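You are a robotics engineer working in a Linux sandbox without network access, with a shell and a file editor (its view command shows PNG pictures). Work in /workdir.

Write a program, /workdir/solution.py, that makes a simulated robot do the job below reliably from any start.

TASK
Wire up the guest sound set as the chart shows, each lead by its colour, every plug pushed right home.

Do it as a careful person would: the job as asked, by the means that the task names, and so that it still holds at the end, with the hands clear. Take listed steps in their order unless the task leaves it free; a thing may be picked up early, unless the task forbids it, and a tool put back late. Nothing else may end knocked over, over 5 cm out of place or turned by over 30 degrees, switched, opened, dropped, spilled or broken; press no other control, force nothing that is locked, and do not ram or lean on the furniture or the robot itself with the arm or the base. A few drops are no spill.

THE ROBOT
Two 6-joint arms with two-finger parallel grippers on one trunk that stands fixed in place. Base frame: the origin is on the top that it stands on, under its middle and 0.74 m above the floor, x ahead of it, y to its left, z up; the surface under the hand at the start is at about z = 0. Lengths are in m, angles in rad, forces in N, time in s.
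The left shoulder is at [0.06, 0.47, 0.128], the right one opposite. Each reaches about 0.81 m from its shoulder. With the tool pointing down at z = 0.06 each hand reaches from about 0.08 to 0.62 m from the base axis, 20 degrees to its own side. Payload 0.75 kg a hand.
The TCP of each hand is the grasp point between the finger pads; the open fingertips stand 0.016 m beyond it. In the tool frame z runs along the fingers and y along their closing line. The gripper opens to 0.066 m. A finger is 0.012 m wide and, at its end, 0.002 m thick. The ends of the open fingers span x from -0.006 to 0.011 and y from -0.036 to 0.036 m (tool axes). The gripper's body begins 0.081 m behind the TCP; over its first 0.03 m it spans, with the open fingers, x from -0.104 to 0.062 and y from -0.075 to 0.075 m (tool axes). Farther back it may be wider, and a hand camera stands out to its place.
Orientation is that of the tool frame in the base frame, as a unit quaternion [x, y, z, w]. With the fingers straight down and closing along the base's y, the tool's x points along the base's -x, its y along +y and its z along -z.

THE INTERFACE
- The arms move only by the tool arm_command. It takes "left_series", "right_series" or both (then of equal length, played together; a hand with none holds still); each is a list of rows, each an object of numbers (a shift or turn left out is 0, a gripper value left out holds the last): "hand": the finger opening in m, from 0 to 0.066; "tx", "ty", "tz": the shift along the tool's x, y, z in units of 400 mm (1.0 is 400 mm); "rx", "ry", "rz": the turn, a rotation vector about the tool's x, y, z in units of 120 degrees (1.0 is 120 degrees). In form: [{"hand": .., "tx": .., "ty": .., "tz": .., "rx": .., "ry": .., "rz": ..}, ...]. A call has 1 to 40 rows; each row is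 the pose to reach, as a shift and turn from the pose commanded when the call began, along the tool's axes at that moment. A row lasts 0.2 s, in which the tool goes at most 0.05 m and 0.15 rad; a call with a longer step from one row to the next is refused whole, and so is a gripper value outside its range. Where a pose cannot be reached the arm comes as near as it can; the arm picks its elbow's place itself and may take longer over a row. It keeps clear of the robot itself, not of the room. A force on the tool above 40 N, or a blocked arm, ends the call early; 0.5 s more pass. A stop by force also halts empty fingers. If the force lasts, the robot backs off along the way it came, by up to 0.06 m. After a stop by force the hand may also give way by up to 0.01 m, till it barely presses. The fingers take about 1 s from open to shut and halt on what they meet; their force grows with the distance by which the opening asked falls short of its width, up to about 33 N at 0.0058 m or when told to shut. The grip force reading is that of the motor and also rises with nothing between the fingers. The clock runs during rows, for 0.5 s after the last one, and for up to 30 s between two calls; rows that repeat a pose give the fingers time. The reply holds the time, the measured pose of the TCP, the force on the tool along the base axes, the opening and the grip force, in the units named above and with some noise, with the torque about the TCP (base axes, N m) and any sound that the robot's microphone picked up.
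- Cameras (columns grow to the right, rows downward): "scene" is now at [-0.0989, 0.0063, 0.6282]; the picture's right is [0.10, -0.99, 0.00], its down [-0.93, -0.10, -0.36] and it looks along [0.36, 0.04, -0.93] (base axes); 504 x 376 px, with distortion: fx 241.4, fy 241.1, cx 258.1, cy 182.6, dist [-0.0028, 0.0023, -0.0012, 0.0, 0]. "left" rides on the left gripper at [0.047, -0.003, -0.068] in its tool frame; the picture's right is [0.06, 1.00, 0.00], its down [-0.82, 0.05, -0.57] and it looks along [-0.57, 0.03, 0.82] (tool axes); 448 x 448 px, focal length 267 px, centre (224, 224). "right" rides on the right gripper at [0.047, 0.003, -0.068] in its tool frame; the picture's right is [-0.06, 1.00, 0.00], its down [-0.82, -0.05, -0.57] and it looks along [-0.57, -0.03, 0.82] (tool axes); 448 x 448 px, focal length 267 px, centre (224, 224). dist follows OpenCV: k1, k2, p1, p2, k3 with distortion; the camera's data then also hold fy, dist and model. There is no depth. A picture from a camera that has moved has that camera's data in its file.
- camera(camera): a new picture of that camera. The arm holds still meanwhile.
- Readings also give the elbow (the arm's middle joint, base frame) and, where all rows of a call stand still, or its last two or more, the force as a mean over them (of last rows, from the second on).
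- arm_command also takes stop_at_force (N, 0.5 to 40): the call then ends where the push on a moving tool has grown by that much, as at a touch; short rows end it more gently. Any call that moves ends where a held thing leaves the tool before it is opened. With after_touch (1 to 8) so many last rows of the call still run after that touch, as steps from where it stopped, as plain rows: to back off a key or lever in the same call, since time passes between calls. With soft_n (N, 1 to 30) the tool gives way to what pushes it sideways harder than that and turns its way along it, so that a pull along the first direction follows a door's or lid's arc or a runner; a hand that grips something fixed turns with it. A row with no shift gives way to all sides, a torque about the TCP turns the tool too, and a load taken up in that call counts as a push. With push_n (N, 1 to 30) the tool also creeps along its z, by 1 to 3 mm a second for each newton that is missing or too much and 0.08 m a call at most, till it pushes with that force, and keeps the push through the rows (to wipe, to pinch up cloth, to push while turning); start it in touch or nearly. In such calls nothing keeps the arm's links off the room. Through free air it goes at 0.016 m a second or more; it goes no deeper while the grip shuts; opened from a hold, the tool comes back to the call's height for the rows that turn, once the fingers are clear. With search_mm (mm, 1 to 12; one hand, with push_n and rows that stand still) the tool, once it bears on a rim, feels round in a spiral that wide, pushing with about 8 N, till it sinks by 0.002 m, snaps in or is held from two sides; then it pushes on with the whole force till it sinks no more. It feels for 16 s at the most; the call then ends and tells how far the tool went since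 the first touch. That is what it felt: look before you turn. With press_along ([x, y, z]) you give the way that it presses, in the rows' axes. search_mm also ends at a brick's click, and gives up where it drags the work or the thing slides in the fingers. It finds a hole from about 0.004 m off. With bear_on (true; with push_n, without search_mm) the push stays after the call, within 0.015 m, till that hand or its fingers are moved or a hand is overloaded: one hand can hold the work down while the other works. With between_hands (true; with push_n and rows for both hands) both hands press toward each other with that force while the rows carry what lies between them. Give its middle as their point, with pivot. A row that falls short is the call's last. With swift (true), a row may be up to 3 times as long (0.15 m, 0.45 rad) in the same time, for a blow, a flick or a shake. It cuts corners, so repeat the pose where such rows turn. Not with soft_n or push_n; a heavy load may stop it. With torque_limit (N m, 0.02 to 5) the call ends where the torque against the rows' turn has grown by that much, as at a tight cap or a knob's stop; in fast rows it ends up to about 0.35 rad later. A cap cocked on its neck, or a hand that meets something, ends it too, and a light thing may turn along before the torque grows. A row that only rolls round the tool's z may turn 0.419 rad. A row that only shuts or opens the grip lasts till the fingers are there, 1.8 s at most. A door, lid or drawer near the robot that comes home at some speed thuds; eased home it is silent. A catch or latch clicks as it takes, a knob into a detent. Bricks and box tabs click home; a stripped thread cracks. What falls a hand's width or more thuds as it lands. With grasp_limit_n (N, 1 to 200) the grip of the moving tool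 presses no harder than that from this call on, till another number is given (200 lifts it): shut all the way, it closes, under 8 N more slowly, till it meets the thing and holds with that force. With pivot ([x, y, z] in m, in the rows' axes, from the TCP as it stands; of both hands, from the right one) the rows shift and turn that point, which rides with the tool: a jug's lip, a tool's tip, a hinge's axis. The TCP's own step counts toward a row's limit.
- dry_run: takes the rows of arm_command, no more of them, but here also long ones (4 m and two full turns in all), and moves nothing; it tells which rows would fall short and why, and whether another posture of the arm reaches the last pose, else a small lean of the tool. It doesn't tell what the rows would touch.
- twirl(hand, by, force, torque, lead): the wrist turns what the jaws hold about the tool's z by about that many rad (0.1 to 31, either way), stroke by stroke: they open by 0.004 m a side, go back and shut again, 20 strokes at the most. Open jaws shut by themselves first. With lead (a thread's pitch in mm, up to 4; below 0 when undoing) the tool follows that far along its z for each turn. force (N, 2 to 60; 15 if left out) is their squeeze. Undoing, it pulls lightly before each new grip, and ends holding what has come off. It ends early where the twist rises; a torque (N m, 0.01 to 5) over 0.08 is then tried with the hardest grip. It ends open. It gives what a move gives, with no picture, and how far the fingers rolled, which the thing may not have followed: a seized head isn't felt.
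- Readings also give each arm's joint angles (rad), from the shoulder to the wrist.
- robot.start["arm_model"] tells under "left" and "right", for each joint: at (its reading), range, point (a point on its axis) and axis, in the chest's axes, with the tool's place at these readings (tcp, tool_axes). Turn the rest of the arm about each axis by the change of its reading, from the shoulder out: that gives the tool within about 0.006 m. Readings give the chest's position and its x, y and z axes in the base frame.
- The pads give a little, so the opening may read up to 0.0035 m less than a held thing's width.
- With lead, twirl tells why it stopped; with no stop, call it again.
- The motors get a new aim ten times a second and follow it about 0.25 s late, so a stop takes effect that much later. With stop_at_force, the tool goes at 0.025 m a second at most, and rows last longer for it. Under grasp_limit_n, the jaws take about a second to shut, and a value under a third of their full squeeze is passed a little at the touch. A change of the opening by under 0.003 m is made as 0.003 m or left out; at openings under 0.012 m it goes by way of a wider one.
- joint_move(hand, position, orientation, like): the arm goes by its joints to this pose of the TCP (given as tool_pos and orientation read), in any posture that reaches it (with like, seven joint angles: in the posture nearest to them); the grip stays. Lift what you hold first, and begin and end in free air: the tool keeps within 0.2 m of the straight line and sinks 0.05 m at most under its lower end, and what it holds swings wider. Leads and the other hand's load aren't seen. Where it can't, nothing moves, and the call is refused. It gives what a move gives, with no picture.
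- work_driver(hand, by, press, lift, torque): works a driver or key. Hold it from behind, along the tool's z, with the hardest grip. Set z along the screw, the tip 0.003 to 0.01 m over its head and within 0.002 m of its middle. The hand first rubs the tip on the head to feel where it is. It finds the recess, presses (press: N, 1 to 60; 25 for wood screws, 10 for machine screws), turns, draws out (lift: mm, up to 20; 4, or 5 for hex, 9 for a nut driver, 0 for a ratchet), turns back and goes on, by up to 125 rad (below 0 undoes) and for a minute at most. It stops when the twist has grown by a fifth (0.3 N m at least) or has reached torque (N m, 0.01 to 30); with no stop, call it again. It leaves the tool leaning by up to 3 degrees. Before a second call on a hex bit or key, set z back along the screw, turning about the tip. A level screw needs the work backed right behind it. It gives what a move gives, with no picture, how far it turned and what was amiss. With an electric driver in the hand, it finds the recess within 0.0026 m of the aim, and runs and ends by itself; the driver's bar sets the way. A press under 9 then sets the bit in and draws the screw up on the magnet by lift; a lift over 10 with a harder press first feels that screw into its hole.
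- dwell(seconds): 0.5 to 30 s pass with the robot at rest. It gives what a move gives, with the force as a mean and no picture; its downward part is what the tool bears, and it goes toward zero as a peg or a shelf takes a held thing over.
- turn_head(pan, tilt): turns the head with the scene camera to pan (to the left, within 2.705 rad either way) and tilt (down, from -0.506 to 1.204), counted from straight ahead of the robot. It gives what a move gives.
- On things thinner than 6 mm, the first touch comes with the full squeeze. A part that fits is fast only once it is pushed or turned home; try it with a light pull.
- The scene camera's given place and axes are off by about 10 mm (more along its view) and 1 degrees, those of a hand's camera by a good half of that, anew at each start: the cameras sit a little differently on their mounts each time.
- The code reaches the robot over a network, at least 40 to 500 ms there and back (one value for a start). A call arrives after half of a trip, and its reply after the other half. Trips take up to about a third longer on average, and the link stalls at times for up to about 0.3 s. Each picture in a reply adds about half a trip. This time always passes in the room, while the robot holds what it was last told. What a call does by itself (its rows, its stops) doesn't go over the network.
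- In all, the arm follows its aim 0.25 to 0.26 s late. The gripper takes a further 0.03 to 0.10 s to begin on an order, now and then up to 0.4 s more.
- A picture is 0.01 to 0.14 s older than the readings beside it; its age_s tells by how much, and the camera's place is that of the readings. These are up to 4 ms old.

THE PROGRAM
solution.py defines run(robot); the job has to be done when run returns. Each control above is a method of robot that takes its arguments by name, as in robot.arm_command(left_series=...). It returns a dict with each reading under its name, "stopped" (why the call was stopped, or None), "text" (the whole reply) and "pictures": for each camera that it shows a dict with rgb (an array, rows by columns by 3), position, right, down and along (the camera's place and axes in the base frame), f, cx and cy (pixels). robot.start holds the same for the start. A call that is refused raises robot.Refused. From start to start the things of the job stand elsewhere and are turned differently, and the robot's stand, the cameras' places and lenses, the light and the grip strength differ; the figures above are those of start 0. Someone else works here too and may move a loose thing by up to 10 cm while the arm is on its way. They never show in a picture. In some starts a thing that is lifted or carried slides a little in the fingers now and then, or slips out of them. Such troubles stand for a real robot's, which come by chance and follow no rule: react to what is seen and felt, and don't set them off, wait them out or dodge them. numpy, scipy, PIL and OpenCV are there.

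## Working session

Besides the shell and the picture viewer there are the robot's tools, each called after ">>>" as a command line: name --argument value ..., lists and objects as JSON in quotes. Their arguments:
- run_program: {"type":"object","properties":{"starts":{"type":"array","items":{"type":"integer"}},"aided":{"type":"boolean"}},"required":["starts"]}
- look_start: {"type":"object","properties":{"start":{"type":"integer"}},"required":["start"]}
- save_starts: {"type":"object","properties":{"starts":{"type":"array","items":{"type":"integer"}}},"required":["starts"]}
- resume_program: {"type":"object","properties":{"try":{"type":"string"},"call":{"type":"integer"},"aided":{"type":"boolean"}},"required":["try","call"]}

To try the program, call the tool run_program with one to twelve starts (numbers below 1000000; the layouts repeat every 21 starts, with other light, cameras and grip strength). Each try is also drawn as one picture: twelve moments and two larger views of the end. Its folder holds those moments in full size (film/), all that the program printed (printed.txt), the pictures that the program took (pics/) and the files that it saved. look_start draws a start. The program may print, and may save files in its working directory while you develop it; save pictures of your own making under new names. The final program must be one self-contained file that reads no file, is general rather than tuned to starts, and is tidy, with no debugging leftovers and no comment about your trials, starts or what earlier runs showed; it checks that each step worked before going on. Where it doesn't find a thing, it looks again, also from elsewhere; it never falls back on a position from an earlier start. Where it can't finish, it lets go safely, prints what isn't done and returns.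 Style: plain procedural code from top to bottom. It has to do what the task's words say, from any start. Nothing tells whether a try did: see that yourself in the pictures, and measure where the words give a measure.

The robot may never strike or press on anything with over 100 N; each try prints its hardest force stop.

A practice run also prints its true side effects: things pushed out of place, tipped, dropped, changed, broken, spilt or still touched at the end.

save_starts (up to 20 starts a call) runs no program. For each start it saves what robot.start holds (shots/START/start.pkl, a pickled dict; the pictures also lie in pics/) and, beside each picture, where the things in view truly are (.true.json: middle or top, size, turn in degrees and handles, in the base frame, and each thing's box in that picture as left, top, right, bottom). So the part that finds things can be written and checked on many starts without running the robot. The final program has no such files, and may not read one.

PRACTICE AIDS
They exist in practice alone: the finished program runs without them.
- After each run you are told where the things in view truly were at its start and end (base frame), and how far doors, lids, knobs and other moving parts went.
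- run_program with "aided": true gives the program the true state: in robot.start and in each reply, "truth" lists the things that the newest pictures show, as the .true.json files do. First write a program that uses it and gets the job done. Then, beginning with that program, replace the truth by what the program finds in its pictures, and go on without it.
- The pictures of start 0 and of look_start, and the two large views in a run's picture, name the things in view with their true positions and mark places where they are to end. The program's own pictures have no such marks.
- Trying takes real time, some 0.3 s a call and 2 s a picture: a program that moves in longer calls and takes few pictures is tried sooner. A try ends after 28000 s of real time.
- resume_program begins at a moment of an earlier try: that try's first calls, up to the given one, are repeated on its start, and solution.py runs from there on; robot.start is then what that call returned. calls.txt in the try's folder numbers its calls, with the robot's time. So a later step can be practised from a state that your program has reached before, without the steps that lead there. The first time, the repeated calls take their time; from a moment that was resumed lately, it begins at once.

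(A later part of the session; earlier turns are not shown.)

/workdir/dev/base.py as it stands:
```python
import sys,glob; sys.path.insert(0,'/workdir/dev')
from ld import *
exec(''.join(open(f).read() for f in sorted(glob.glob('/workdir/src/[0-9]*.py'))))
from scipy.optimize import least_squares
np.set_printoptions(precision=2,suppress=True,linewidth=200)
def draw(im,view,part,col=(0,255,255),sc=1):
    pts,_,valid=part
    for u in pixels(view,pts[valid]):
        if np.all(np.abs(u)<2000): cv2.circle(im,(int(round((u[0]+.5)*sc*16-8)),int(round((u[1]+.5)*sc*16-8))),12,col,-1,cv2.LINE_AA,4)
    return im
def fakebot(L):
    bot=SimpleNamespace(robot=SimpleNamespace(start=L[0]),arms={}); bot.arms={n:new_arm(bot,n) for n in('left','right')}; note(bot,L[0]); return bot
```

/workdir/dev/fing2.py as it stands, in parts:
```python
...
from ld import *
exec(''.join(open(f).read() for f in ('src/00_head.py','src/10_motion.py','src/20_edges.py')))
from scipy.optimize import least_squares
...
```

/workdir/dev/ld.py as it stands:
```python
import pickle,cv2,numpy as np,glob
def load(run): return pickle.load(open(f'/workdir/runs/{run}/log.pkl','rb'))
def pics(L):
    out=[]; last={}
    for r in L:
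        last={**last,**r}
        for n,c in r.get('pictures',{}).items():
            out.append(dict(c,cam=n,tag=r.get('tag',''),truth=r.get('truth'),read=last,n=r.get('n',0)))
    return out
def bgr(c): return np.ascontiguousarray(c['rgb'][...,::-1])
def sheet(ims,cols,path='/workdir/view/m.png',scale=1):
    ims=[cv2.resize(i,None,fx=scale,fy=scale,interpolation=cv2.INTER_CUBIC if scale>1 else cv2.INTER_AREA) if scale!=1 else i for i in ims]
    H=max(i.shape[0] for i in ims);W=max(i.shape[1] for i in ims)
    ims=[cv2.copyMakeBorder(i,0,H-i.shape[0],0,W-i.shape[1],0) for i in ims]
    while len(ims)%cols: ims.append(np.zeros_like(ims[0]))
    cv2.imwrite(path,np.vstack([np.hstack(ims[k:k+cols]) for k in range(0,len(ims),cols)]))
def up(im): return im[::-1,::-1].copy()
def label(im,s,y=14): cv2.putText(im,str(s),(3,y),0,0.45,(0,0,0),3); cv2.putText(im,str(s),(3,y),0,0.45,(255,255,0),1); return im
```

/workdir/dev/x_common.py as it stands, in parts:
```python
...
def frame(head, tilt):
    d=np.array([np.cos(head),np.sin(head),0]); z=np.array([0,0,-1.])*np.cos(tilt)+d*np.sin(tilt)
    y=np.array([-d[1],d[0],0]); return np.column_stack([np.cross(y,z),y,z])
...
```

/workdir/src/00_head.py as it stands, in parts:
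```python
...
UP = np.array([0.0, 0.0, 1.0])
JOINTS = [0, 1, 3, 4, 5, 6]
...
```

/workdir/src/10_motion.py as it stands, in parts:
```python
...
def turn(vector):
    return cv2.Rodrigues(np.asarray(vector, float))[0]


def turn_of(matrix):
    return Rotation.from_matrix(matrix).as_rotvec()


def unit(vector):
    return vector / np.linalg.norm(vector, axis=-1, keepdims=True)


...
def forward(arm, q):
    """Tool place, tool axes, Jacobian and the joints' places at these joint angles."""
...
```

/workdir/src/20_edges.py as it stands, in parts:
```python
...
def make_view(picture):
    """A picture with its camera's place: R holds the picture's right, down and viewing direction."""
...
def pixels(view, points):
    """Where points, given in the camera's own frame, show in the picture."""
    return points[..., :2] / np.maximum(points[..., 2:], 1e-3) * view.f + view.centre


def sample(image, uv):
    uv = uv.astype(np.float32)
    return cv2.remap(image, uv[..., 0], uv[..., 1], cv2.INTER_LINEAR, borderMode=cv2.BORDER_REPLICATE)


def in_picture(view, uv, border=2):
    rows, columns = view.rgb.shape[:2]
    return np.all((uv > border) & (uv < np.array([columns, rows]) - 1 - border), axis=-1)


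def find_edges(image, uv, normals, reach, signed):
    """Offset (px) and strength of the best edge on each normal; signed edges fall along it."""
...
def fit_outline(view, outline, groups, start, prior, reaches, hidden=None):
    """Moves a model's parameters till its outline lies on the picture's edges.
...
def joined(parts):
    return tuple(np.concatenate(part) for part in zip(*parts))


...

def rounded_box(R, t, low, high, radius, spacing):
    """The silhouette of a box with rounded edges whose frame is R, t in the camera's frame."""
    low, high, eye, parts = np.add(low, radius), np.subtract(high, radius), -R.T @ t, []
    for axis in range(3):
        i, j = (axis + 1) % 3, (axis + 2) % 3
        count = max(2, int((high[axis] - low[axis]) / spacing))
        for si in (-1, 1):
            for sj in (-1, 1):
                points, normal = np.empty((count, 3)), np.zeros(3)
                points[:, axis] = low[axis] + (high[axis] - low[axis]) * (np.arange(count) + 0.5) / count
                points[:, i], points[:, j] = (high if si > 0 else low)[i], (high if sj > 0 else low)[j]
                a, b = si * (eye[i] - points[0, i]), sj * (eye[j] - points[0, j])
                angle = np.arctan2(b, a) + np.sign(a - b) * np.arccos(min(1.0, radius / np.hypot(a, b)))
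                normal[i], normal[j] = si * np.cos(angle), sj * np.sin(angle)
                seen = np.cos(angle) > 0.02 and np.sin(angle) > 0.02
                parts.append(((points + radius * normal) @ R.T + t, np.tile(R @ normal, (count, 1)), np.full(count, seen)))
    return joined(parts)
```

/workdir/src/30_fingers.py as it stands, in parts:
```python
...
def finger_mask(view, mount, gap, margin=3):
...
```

View /workdir/view/m.png

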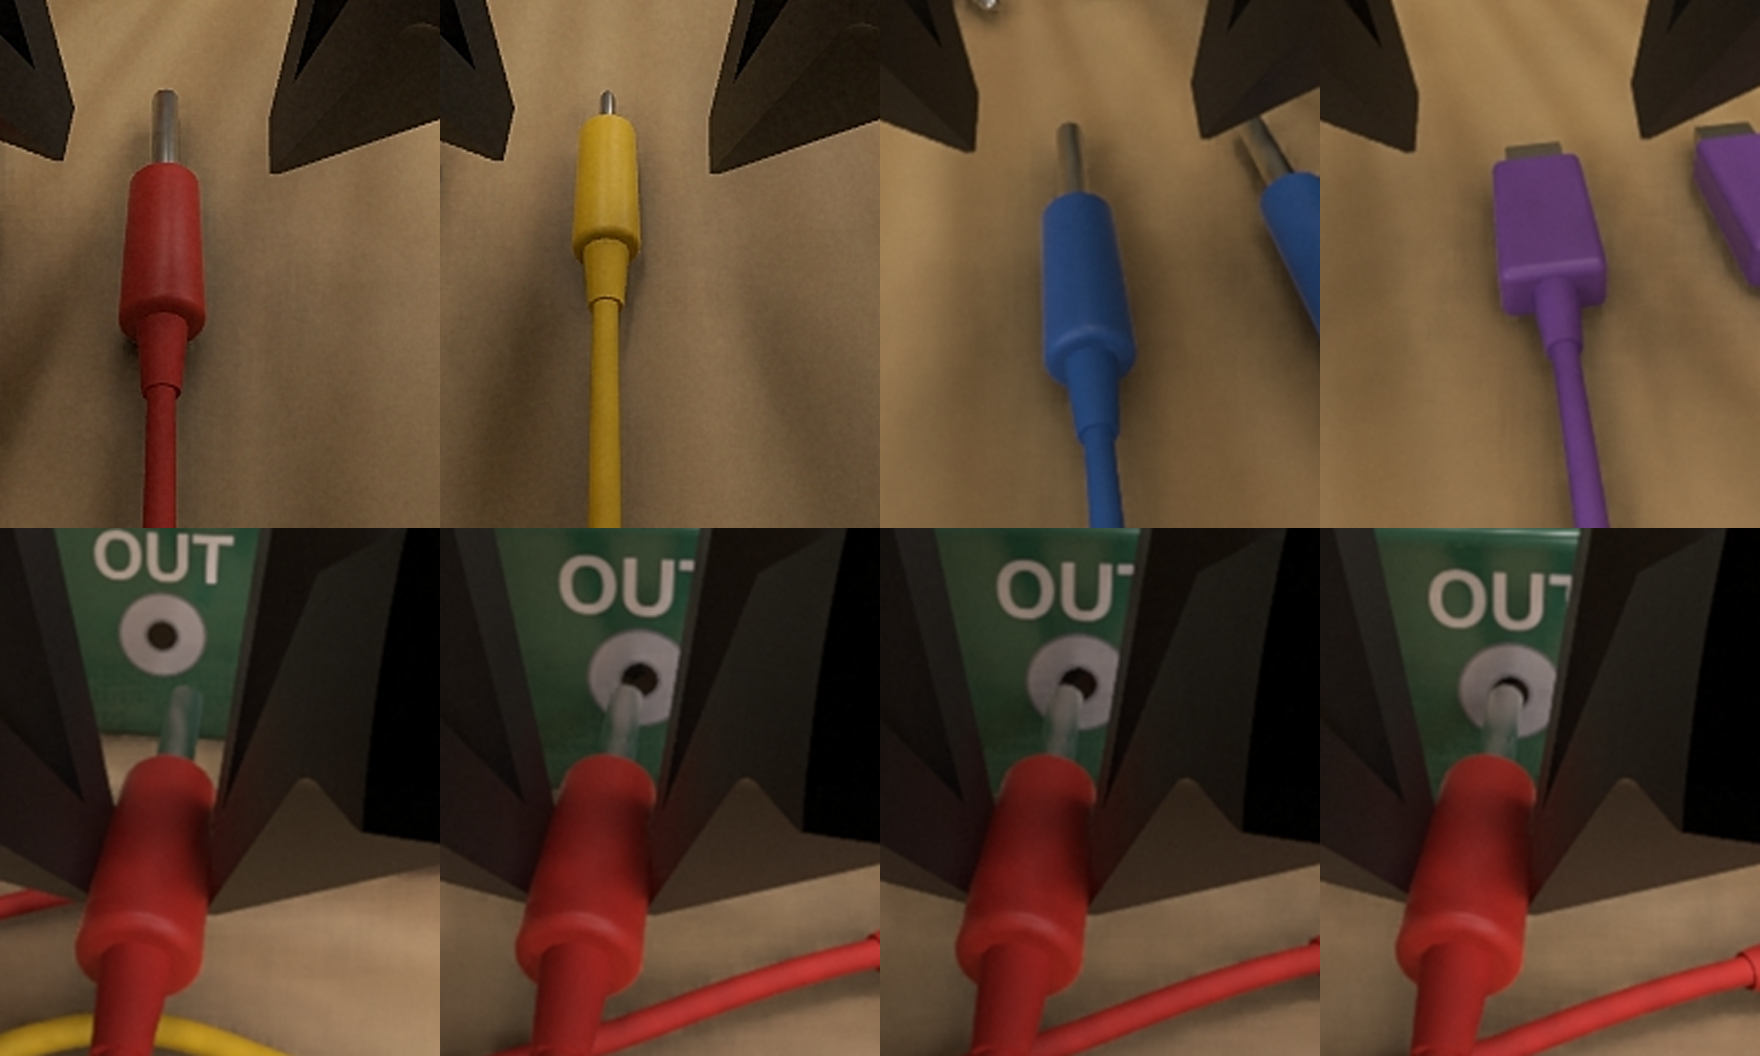

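```bash
cd /workdir && cat > dev/err1.py <<'E'
exec(open('/workdir/dev/base.py').read())
O=pickle.load(open('dev/poses.pkl','rb'))
B={r:fakebot(load(r)) for r in ('008_start4','008_start12','008_start9')}
for run in B:
  for h in('left','right'):
    arm=B[run].arms[h]; D=[o for o in O if o['run']==run and o['h']==h]
    print(run,h)
    for o in D:
        p,R,J,pts=forward(arm,o['q']); e=np.r_[o['pt']-p,turn_of(o['Rt']@R.T)]
        dq=np.linalg.solve(J,e)
        print('  %-22s n%3d med%.2f'%(o['tag'][:22],o['n'],o['med']),'q',o['q'],'e mm',e[:3]*1000,'deg',np.degrees(e[3:]),' dq deg',np.degrees(dq))
E
python3 dev/err1.py
```

```text
008_start4 left
  boxhigh audio interfac n196 med0.18 q [ 1.17  0.2   1.64 -0.19  1.22  1.23] e mm [-5.58 -4.17 -0.31] deg [-2.74  2.15  0.86]  dq deg [-0.48 -0.7   0.77  3.09 -1.8  -0.14]
  boxlow audio interface n123 med0.16 q [ 1.24  0.3   1.85 -0.53  0.92  1.55] e mm [-5.23 -0.87 -2.23] deg [-2.3   2.38  1.24]  dq deg [-0.53 -0.69  0.8   3.02 -1.82 -0.18]
  boxhigh audio interfac n188 med0.16 q [ 1.21  0.37  1.4  -0.2   1.3   1.26] e mm [-5.1  -3.73 -0.78] deg [-2.7   2.32  0.53]  dq deg [-0.55 -0.78  1.06  3.12 -2.08 -0.24]
  boxlow audio interface n138 med0.14 q [ 1.28  0.44  1.6  -0.49  1.01  1.52] e mm [-4.86 -0.56 -2.96] deg [-2.22  2.33  0.99]  dq deg [-0.49 -0.72  1.13  2.72 -2.04  0.13]
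  boxhigh mic preamp     n114 med0.18 q [ 1.07 -0.1   2.03 -0.2   1.12  1.16] e mm [-5.89 -4.2  -0.81] deg [-3.34  1.65  1.2 ]  dq deg [-0.52 -1.06  1.09  3.08 -2.22  0.02]
  boxlow mic preamp      n112 med0.13 q [ 1.15  0.02  2.24 -0.56  0.78  1.53] e mm [-5.4  -0.82 -2.17] deg [-2.86  1.69  1.34]  dq deg [-0.49 -0.98  1.19  2.39 -2.37  0.35]
  boxhigh jingle player  n 78 med0.19 q [ 0.96 -0.37  2.35 -0.28  1.01  1.02] e mm [-25.22  -6.96   6.61] deg [-3.85 -2.64  0.71]  dq deg [ 6.41 -5.26  3.41 -1.51 -0.92  8.29]
  boxlow jingle player   n109 med0.20 q [ 0.85 -0.38  2.68 -0.53  0.61  1.13] e mm [-3.36 -3.39  0.04] deg [-2.86  1.15  1.95]  dq deg [-0.72 -0.79  0.21  3.41 -1.16 -0.66]
008_start4 right
  boxhigh audio interfac n175 med0.16 q [ 1.23  0.44  1.29 -0.19  1.34  1.26] e mm [ 0.94 -5.31 -0.73] deg [ 0.82  4.14 -1.98]  dq deg [-1.98 -0.35  0.15  4.31  0.66 -0.85]
  boxlow audio interface n144 med0.19 q [ 1.29  0.5   1.49 -0.48  1.06  1.51] e mm [  2.98 -10.1   -3.88] deg [ 0.3   3.59 -2.89]  dq deg [-1.9  -0.56  0.66  4.07  0.29 -0.9 ]
  boxhigh audio interfac n141 med0.18 q [ 1.19  0.26  1.56 -0.2   1.24  1.24] e mm [ 0.03 -5.2  -0.93] deg [ 0.9   4.11 -2.2 ]  dq deg [-2.09 -0.27 -0.    4.42  0.78 -1.17]
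  boxlow audio interface n 91 med0.16 q [ 1.25  0.34  1.76 -0.5   0.96  1.52] e mm [ 3.12 -9.71 -3.01] deg [ 0.49  3.23 -3.32]  dq deg [-2.03 -0.46  0.37  3.96  0.32 -0.93]
  boxhigh headphone amp  n112 med0.24 q [ 1.2  -0.02  1.94 -0.21  1.19  1.43] e mm [-0.43 -5.51  0.23] deg [ 1.15  4.23 -2.48]  dq deg [-2.76 -0.56 -0.01  4.78  0.65 -2.09]
  boxlow headphone amp   n103 med0.23 q [ 1.28  0.1   2.13 -0.54  0.92  1.77] e mm [  1.56 -10.84  -2.14] deg [-0.22  2.95 -3.55]  dq deg [-2.22 -0.49  0.17  3.95  0.85 -1.58]
  boxhigh field recorder n121 med0.15 q [ 0.85 -0.39  2.29 -0.19  1.13  1.09] e mm [-2.97 -0.49 -1.39] deg [ 2.14  3.38 -2.59]  dq deg [-2.69  0.19 -0.4   4.42  0.56 -1.7 ]
  boxlow field recorder  n110 med0.22 q [ 0.97 -0.24  2.54 -0.59  0.75  1.57] e mm [ 0.06 -8.02 -2.66] deg [ 0.56  2.17 -4.22]  dq deg [-2.38  0.18 -0.32  3.37  0.73 -0.78]
008_start12 left
  boxhigh audio interfac n151 med0.21 q [ 1.16  0.2   1.66 -0.19  1.21  1.22] e mm [ 4.9  -1.22  1.75] deg [ 1.68 -0.67 -3.98]  dq deg [-0.09  0.83 -1.44 -0.96  1.18 -4.09]
  boxlow audio interface n120 med0.19 q [ 1.23  0.28  1.86 -0.52  0.91  1.54] e mm [ 4.73 -1.78  3.16] deg [ 2.16 -0.72 -4.07]  dq deg [-0.22  0.31 -0.97 -0.62  0.71 -4.69]
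  boxhigh audio interfac n187 med0.16 q [ 1.21  0.35  1.42 -0.19  1.3   1.26] e mm [ 5.49 -1.    1.89] deg [ 1.49 -0.75 -3.94]  dq deg [-0.2   0.77 -1.45 -0.9   1.06 -4.25]
  boxlow audio interface n103 med0.14 q [ 1.27  0.44  1.61 -0.49  1.02  1.52] e mm [ 4.04 -2.    2.83] deg [ 2.26 -0.83 -3.96]  dq deg [-0.05  0.47 -1.14 -0.8   0.92 -4.44]
  boxhigh mic preamp     n114 med0.11 q [ 1.21 -0.19  2.11 -0.21  1.15  1.32] e mm [7.05 0.7  0.89] deg [ 1.87 -0.81 -4.29]  dq deg [-0.62  0.73 -0.8  -1.1   0.65 -4.75]
  boxlow mic preamp      n113 med0.27 q [ 1.31 -0.04  2.31 -0.58  0.85  1.72] e mm [ 6.34 -0.27  2.11] deg [ 1.67 -1.13 -4.52]  dq deg [-0.56 -0.12  0.05 -1.68 -0.41 -4.21]
  boxhigh jingle player  n120 med0.17 q [ 0.8  -0.42  2.34 -0.17  1.11  0.95] e mm [ 4.76  2.08 -0.28] deg [ 1.86  0.02 -4.28]  dq deg [-0.6   0.89 -0.59 -0.75  0.31 -4.77]
  boxlow jingle player   n104 med0.27 q [ 0.9  -0.32  2.59 -0.57  0.7   1.41] e mm [ 6.16 -0.29  1.01] deg [ 2.67 -0.29 -4.32]  dq deg [-0.69  0.96 -0.88 -0.87  0.11 -4.96]
008_start12 right
  boxhigh audio interfac n211 med0.19 q [ 1.23  0.46  1.26 -0.19  1.36  1.27] e mm [-0.32  4.74  1.78] deg [ 0.52 -1.8   1.1 ]  dq deg [ 0.81 -0.03 -0.05 -1.58 -1.    0.14]
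  boxlow audio interface n134 med0.23 q [ 1.3   0.51  1.48 -0.48  1.06  1.51] e mm [-1.09  5.43  2.22] deg [ 0.59 -1.54  1.79]  dq deg [ 0.72 -0.11  0.21 -1.71 -1.15  0.13]
  boxhigh audio interfac n192 med0.19 q [ 1.19  0.28  1.54 -0.2   1.26  1.24] e mm [0.22 4.7  2.8 ] deg [ 0.47 -1.58  1.08]  dq deg [ 0.76 -0.03 -0.29 -1.38 -0.69  0.14]
  boxlow audio interface n148 med0.20 q [ 1.25  0.35  1.74 -0.51  0.96  1.54] e mm [-1.69  5.97  2.26] deg [ 0.78 -1.45  2.35]  dq deg [ 0.81 -0.32  0.49 -1.75 -1.56 -0.  ]
  boxhigh headphone amp  n113 med0.27 q [ 1.15  0.02  1.89 -0.21  1.19  1.38] e mm [0.53 3.66 0.45] deg [ 0.3  -1.99  1.72]  dq deg [ 1.07 -0.18  0.39 -1.9  -1.28  0.23]
  boxlow headphone amp   n112 med0.26 q [ 1.23  0.15  2.07 -0.55  0.92  1.73] e mm [-0.42  5.03  1.92] deg [ 0.61 -1.57  2.39]  dq deg [ 0.92 -0.33  0.53 -2.16 -1.31  0.42]
  boxhigh field recorder n124 med0.18 q [ 0.99 -0.31  2.23 -0.21  1.17  1.39] e mm [2.07 4.01 0.82] deg [-0.11 -1.99  1.22]  dq deg [ 1.41  0.1   0.03 -1.98 -0.93  1.08]
  boxlow field recorder  n112 med0.22 q [ 1.11 -0.14  2.45 -0.58  0.86  1.81] e mm [0.99 5.65 1.78] deg [ 0.13 -1.48  2.29]  dq deg [ 1.24 -0.02  0.07 -2.09 -0.66  0.67]
008_start9 left
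  boxhigh audio interfac n172 med0.22 q [ 1.02  0.13  1.77 -0.19  1.15  1.08] e mm [12.01 -1.12  2.95] deg [ 4.76 -4.47 -3.59]  dq deg [ 1.58  1.97 -2.61 -6.44  2.36 -0.4 ]
  boxlow audio interface n130 med0.16 q [ 1.09  0.21  1.97 -0.53  0.83  1.43] e mm [ 9.85 -7.61  5.82] deg [ 3.76 -4.43 -5.2 ]  dq deg [ 1.42  1.43 -2.   -6.03  1.67 -1.15]
  boxhigh audio interfac n232 med0.22 q [ 1.09  0.27  1.56 -0.19  1.23  1.14] e mm [10.39 -2.4   2.5 ] deg [ 4.45 -4.75 -3.13]  dq deg [ 1.65  2.06 -2.85 -6.32  2.5  -0.37]
  boxlow audio interface n113 med0.47 q [ 1.15  0.35  1.75 -0.5   0.91  1.44] e mm [12.58 -7.61  7.47] deg [ 3.43 -1.71 -4.4 ]  dq deg [-0.23  1.78 -4.   -1.5   2.9  -5.57]
  boxhigh mic preamp     n111 med0.20 q [ 0.87 -0.26  2.2  -0.15  1.05  0.82] e mm [14.76  2.44  1.62] deg [ 4.7  -3.21 -3.91]  dq deg [ 0.82  2.13 -1.95 -5.58  1.18 -1.32]
  boxlow mic preamp      n107 med0.24 q [ 0.96 -0.14  2.44 -0.56  0.64  1.25] e mm [11.92 -6.56  4.2 ] deg [ 4.04 -3.79 -5.78]  dq deg [ 1.35  1.81 -1.77 -6.49  1.07 -0.63]
  boxhigh jingle player  n111 med0.22 q [ 0.63 -0.33  2.27 -0.19  1.11  1.1 ] e mm [13.36  4.91  2.84] deg [ 6.05 -2.53 -3.25]  dq deg [ 2.1   2.25 -1.83 -6.85  1.3   1.08]
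  boxlow jingle player   n106 med0.33 q [ 0.74 -0.2   2.48 -0.59  0.76  1.56] e mm [15.34 -3.82  6.89] deg [ 4.77 -2.83 -5.15]  dq deg [ 1.66  1.93 -2.01 -6.51  1.5   0.16]
008_start9 right
  boxhigh audio interfac n222 med0.20 q [ 1.19  0.69  0.85 -0.18  1.52  1.2 ] e mm [-0.88  1.21  0.05] deg [ 1.77  1.44 -0.73]  dq deg [-0.57 -0.77  1.19  1.97 -1.47  0.49]
  boxlow audio interface n132 med0.15 q [ 1.24  0.7   1.14 -0.45  1.18  1.38] e mm [-1.24 -1.28 -1.82] deg [ 1.5   1.67 -1.03]  dq deg [-0.57 -0.7   1.16  1.91 -1.26  0.52]
  boxhigh audio interfac n196 med0.17 q [ 1.15  0.47  1.24 -0.18  1.35  1.18] e mm [-1.47  1.33 -0.29] deg [ 1.76  1.51 -1.16]  dq deg [-0.58 -0.46  0.62  2.05 -1.07  0.5 ]
  boxlow audio interface n120 med0.11 q [ 1.21  0.52  1.47 -0.48  1.04  1.44] e mm [-1.08 -1.77 -1.5 ] deg [ 1.55  1.48 -1.14]  dq deg [-0.61 -0.66  1.01  1.78 -1.27  0.38]
  boxhigh headphone amp  n113 med0.22 q [ 1.02  0.18  1.67 -0.19  1.2   1.12] e mm [-0.9  -0.38 -0.14] deg [ 1.93  1.02 -0.43]  dq deg [-0.81 -0.82  1.02  1.94 -1.46 -0.66]
  boxlow headphone amp   n113 med0.19 q [ 1.09  0.26  1.89 -0.52  0.86  1.44] e mm [-0.36 -2.64 -1.15] deg [ 1.39  1.22 -0.62]  dq deg [-0.89 -0.67  0.87  1.81 -1.33 -0.79]
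  boxhigh field recorder n123 med0.15 q [ 0.87 -0.18  2.12 -0.19  1.1   1.08] e mm [-1.    3.23 -1.23] deg [ 1.87  0.59 -1.91]  dq deg [-0.41 -0.07  0.21  1.56 -1.01  1.14]
  boxlow field recorder  n110 med0.27 q [ 0.96 -0.07  2.35 -0.58  0.74  1.51] e mm [-0.29  0.64 -1.98] deg [ 1.78  0.43 -2.71]  dq deg [-0.42  0.15  0.07  0.92 -0.73  2.19]
```

```bash
cd /workdir && python3 - <<'E'
s=open('src/20_edges.py').read()
i=s.index('def rounded_box')
s=s[:i]+'''def grazing(a, b, radius):
    """Where the sight grazes a rounded edge, from an eye a and b beyond its two faces; and whether it does."""
    angle = np.arctan2(b, a) + np.sign(a - b) * np.arccos(np.minimum(1.0, radius / np.hypot(a, b)))
    return np.cos(angle), np.sin(angle), (np.cos(angle) > 0.02) & (np.sin(angle) > 0.02)


def rounded_box(R, t, low, high, radius, counts):
    """The silhouette of a box with rounded edges whose frame is R, t in the camera's frame."""
    low, high, eye, parts = np.add(low, radius), np.subtract(high, radius), -R.T @ t, []
    for axis, count in enumerate(counts):
        i, j = (axis + 1) % 3, (axis + 2) % 3
        si, sj = np.repeat([[-1, -1, 1, 1], [-1, 1, -1, 1]], count, axis=1)
        points, normals = np.empty((4 * count, 3)), np.zeros((4 * count, 3))
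        points[:, axis] = low[axis] + (high[axis] - low[axis]) * np.tile(np.arange(count) + 0.5, 4) / count
        points[:, i], points[:, j] = np.where(si > 0, high[i], low[i]), np.where(sj > 0, high[j], low[j])
        cos, sin, seen = grazing(si * (eye[i] - points[:, i]), sj * (eye[j] - points[:, j]), radius)
        normals[:, i], normals[:, j] = si * cos, sj * sin
        parts.append(((points + radius * normals) @ R.T + t, normals @ R.T, seen))
    return joined(parts)


def flanks(R, t, back, front, count):
    """The two sides of a cone round the frame's x; back and front are (x, radius)."""
    eye, slope = -R.T @ t, (front[1] - back[1]) / (front[0] - back[0])
    spread = np.arccos(np.clip((back[1] + slope * (eye[0] - back[0])) / np.hypot(eye[1], eye[2]), -1, 1))
    angle = np.arctan2(eye[2], eye[1]) + np.repeat([spread, -spread], count)
    x = back[0] + (front[0] - back[0]) * np.tile(np.arange(count) + 0.5, 2) / count
    radial = np.cos(angle)[:, None] * R[:, 1] + np.sin(angle)[:, None] * R[:, 2]
    points = t + x[:, None] * R[:, 0] + (back[1] + slope * (x - back[0]))[:, None] * radial
    return points, radial, np.ones(2 * count, bool)


def rim(R, t, x, way, radius, rounding, count):
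    """The silhouette of the rounded end, at x and facing this way, of a cylinder round the frame's x."""
    angle = (np.arange(count)[:, None] + 0.5) * 2 * np.pi / count
    radial, outward = np.cos(angle) * R[:, 1] + np.sin(angle) * R[:, 2], way * R[:, 0]
    points = t + x * R[:, 0] - rounding * outward + (radius - rounding) * radial
    cos, sin, seen = grazing(-(points * radial).sum(1), -points @ outward, rounding)
    normals = cos[:, None] * radial + sin[:, None] * outward
    return points + rounding * normals, normals, seen


def clear_of(part, a, b, radius):
    """The part without the points whose line of sight passes a rod from a to b."""
    rays, rod = unit(part[0]), a + np.linspace(0, 1, 12)[:, None] * (b - a)
    return part[0], part[1], part[2] & ((rod ** 2).sum(1) - (rays @ rod.T) ** 2 > radius ** 2).all(1)


'''
open('src/20_edges.py','w').write(s)
E
cat > dev/plugcal.py <<'E'
exec(open('/workdir/dev/base.py').read())
M=pickle.load(open('dev/mounts.pkl','rb')); O=pickle.load(open('dev/poses.pkl','rb'))
TINT=dict(red=(1,-1.2,0),yellow=(0,1,-1.2),blue=(-1,0,1),purple=(0,-1,1))
# half width, half height, barrel length, rounding, relief length, r at barrel, r at end, pin length, pin half w, pin half h, pin rounding
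G0=dict(big=[.007,.007,.030,.0015,.010,.004,.003,.030,.0032,.0032,.002],yellow=[.006,.006,.028,.0015,.012,.0035,.0027,.014,.00175,.00175,.0012],purple=[.009,.0055,.025,.0015,.012,.0035,.0027,.012,.006,.00225,.0003])
def outl(g,flat,R,t):
    w,h,L,ro,Lr,r1,r2,Lp,pw,ph,pr=g; at=lambda x:t+x*R[:,0]
    if flat:
        body=rounded_box(R,t,[-L,-w,-h],[0,w,h],ro,(12,8,4)); pin=rounded_box(R,t,[-.002,-pw,-ph],[Lp,pw,ph],.0003,(6,8,2))
        pin=(pin[0],pin[1],pin[2]&((pin[0]-t)@R[:,0]>0))
    else:
        body=joined([flanks(R,t,(-L+ro,w),(-ro,w),14),rim(R,t,0,1,w,ro,28),rim(R,t,-L,-1,w,ro,28)])
        pin=joined([flanks(R,t,(0,pw),(Lp-pr,pw),10),rim(R,t,Lp,1,pw,pr,12)])
    body=clear_of(body,at(-L-.002),at(-L-Lr-.01),r1+.0004)
    relief=clear_of(flanks(R,t,(-L-Lr,r2),(-L,r1),8),at(-L+.003),at(-L+.01),h+.0005)
    pin=clear_of(pin,at(-.001),at(-.005),h+.0003)
    return [joined([body,relief]),pin]
def groups(view,col): return [(view.smooth@np.float32(TINT[col]),True,8,0.5),(view.smooth,False,8,1.0)]
if __name__=='__main__':
  ims=[]
  for kind,cols in(('big',('red','blue')),('yellow',('yellow',)),('purple',('purple',))):
    g=np.array(G0[kind]); D=[]; flat=kind=='purple'
    for run in('008_start4','008_start12','008_start9'):
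      L=load(run); bot=fakebot(L)
      for c in pics(L):
        if c['tag'].split(' ')[-1] not in cols: continue
        col=c['tag'].split()[1]; h=c['cam']; arm=bot.arms[h]; dq=[]
        for o in O:
            if o['run']==run and o['h']==h and 'interface' in o['tag'] and o['med']<.3:
                p,R,J,_=forward(arm,o['q']); dq.append(np.linalg.solve(J,np.r_[o['pt']-p,turn_of(o['Rt']@R.T)]))
        dq=np.mean(dq,0); p,R,_,_=forward(arm,np.array(c['read'][h+'_joint angles'])[JOINTS]+dq); m=M[run,h]; Rc,pc=R@m[1],p+R@m[0]
        view=make_view(c); hid=finger_mask(view,m,c['read'][h+'_finger_gap'])
        for t in [x for x in c['truth'] if x['name']==col+' plug']:
            H=np.radians(t['yaw']+90); tw=np.array(t['centre']); tw[2]=g[1]
            if abs(t['tilt']-90)>1: continue
            def pose(x,g,H=H,tw=tw,Rc=Rc,pc=pc):
                Rw=turn(UP*H)@turn(x[:3]); return Rc.T@Rw,Rc.T@(tw+x[3:]+Rw[:,0]*((g[2]+g[4]+g[7])/2-g[7])-pc)
            uv=pixels(view,outl(g,flat,*pose(np.zeros(6),g))[0][0])
            if not in_picture(view,uv).all() or (sample(hid,uv[None])>0).mean()>.1: continue
            SIG=np.array([.01,.012,.02,.003,.003,.0012])
            x,cov,sup=fit_outline(view,lambda x:outl(g,flat,*pose(x,g)),groups(view,col),np.zeros(6),lambda x:x/SIG,(12,9,6,4,3),hid)
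            D.append(dict(view=view,hid=hid,pose=pose,x=x,col=col,c=c,run=run))
    for it in range(5):
        MM=[]
        for d in D:
            ms=[]
            for (pts,nr,valid),(im,sg,least,noise) in zip(outl(g,flat,*d['pose'](d['x'],g)),groups(d['view'],d['col'])):
                v=d['view']; uv=pixels(v,pts); n=unit(pixels(v,pts+1e-4*nr)-uv+1e-12); off,st=find_edges(im,uv,n,[5,4,3,2,2][it],sg)
                ms.append((uv+off[:,None]*n,n,valid*in_picture(v,uv)*(sample(d['hid'],uv[None])[0]<.01)*np.clip(st/least-.5,0,1)/noise))
            MM.append(joined(ms))
        def r1(g,x,k):
            d=D[k]; goal,n,w=MM[k]; return np.r_[((pixels(d['view'],np.concatenate([p[0] for p in outl(g,flat,*d['pose'](x,g))]))-goal)*n).sum(1)*w,x/SIG]
        for gn in range(3):
            A=np.eye(len(g))/0.003**2; b=np.zeros(len(g)); keep=[]
            for k,d in enumerate(D):
                r=r1(g,d['x'],k); Jg=np.column_stack([(r1(g+1e-6*e,d['x'],k)-r)/1e-6 for e in np.eye(len(g))]); Jx=np.column_stack([(r1(g,d['x']+1e-6*e,k)-r)/1e-6 for e in np.eye(6)])
                w=1/(1+(r/1.5)**2); w[-6:]=1; Hx=np.linalg.inv(Jx.T@(Jx*w[:,None])); B=Jg.T@(Jx*w[:,None]); bx=Jx.T@(w*r)
                A+=Jg.T@(Jg*w[:,None])-B@Hx@B.T; b+=Jg.T@(w*r)-B@Hx@bx; keep.append((Hx,B,bx))
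            dg=-np.linalg.solve(A,b); g=g+dg; g[10]=np.clip(g[10],1e-4,g[8])
            for d,(Hx,B,bx) in zip(D,keep): d['x']=d['x']-Hx@(bx+B.T@dg)
    print(kind,len(D),g*1000,'total',(g[2]+g[4]+g[7])*1000,'\n  sd',np.sqrt(np.diag(np.linalg.inv(A)))*1000)
    X=np.array([d['x'] for d in D]); print('  x mean',np.degrees(X[:,:3].mean(0)),X[:,3:].mean(0)*1000,'sd',np.degrees(X[:,:3].std(0)),X[:,3:].std(0)*1000)
    for d in [d for d in D if d['c']['tag'].startswith('low')][::2][:4]:
        sc=4; im=cv2.resize(bgr(d['c']),None,fx=sc,fy=sc,interpolation=cv2.INTER_CUBIC); parts=outl(g,flat,*d['pose'](d['x'],g))
        for p,col in zip(parts,[(255,255,0),(0,255,0)]): draw(im,d['view'],p,col,sc)
        u=(pixels(d['view'],d['pose'](d['x'],g)[1])*sc).astype(int); im=cv2.copyMakeBorder(im,400,400,400,400,0)
        ims.append(up(im[u[1]+400-400:u[1]+400+160,u[0]+400-140:u[0]+400+140]))
  sheet(ims,6)
E
time python3 dev/plugcal.py
```

```text
big 32 [ 6.77  7.   29.89  1.14  9.87  3.92  2.75 30.52  2.68  3.2   2.68] total 70.28212395127889 
  sd [0.01 3.   0.11 0.11 0.23 0.05 0.02 0.35 0.03 3.   0.65]
  x mean [-0.02  0.01 -0.02] [ 1.92 -1.29  0.36] sd [0.03 0.16 0.5 ] [1.24 1.51 1.42]
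yellow 18 [ 5.86  6.   29.73  0.66 11.76  4.15  2.48 11.87  0.81  1.75  0.1 ] total 53.35671749845133 
  sd [0.02 3.   0.2  0.19 0.45 0.05 0.04 0.48 0.06 3.   0.88]
  x mean [ 0.   -0.04 -0.  ] [ 2.77 -0.07  0.6 ] sd [0.01 0.29 0.56] [1.39 3.13 2.1 ]
purple 18 [ 8.93  5.64 29.86  2.07  9.84  3.98  2.79  8.76  6.16  1.55  0.3 ] total 48.46831199351638 
  sd [0.03 0.06 0.12 0.14 0.43 0.05 0.03 0.15 0.07 0.17 3.  ]
  x mean [-0.04 -0.05 -0.45] [ 2.87 -1.71  0.2 ] sd [0.14 0.19 0.36] [1.31 1.56 0.8 ]
real	0m9.772s
user	0m9.262s
sys	0m0.433s
```

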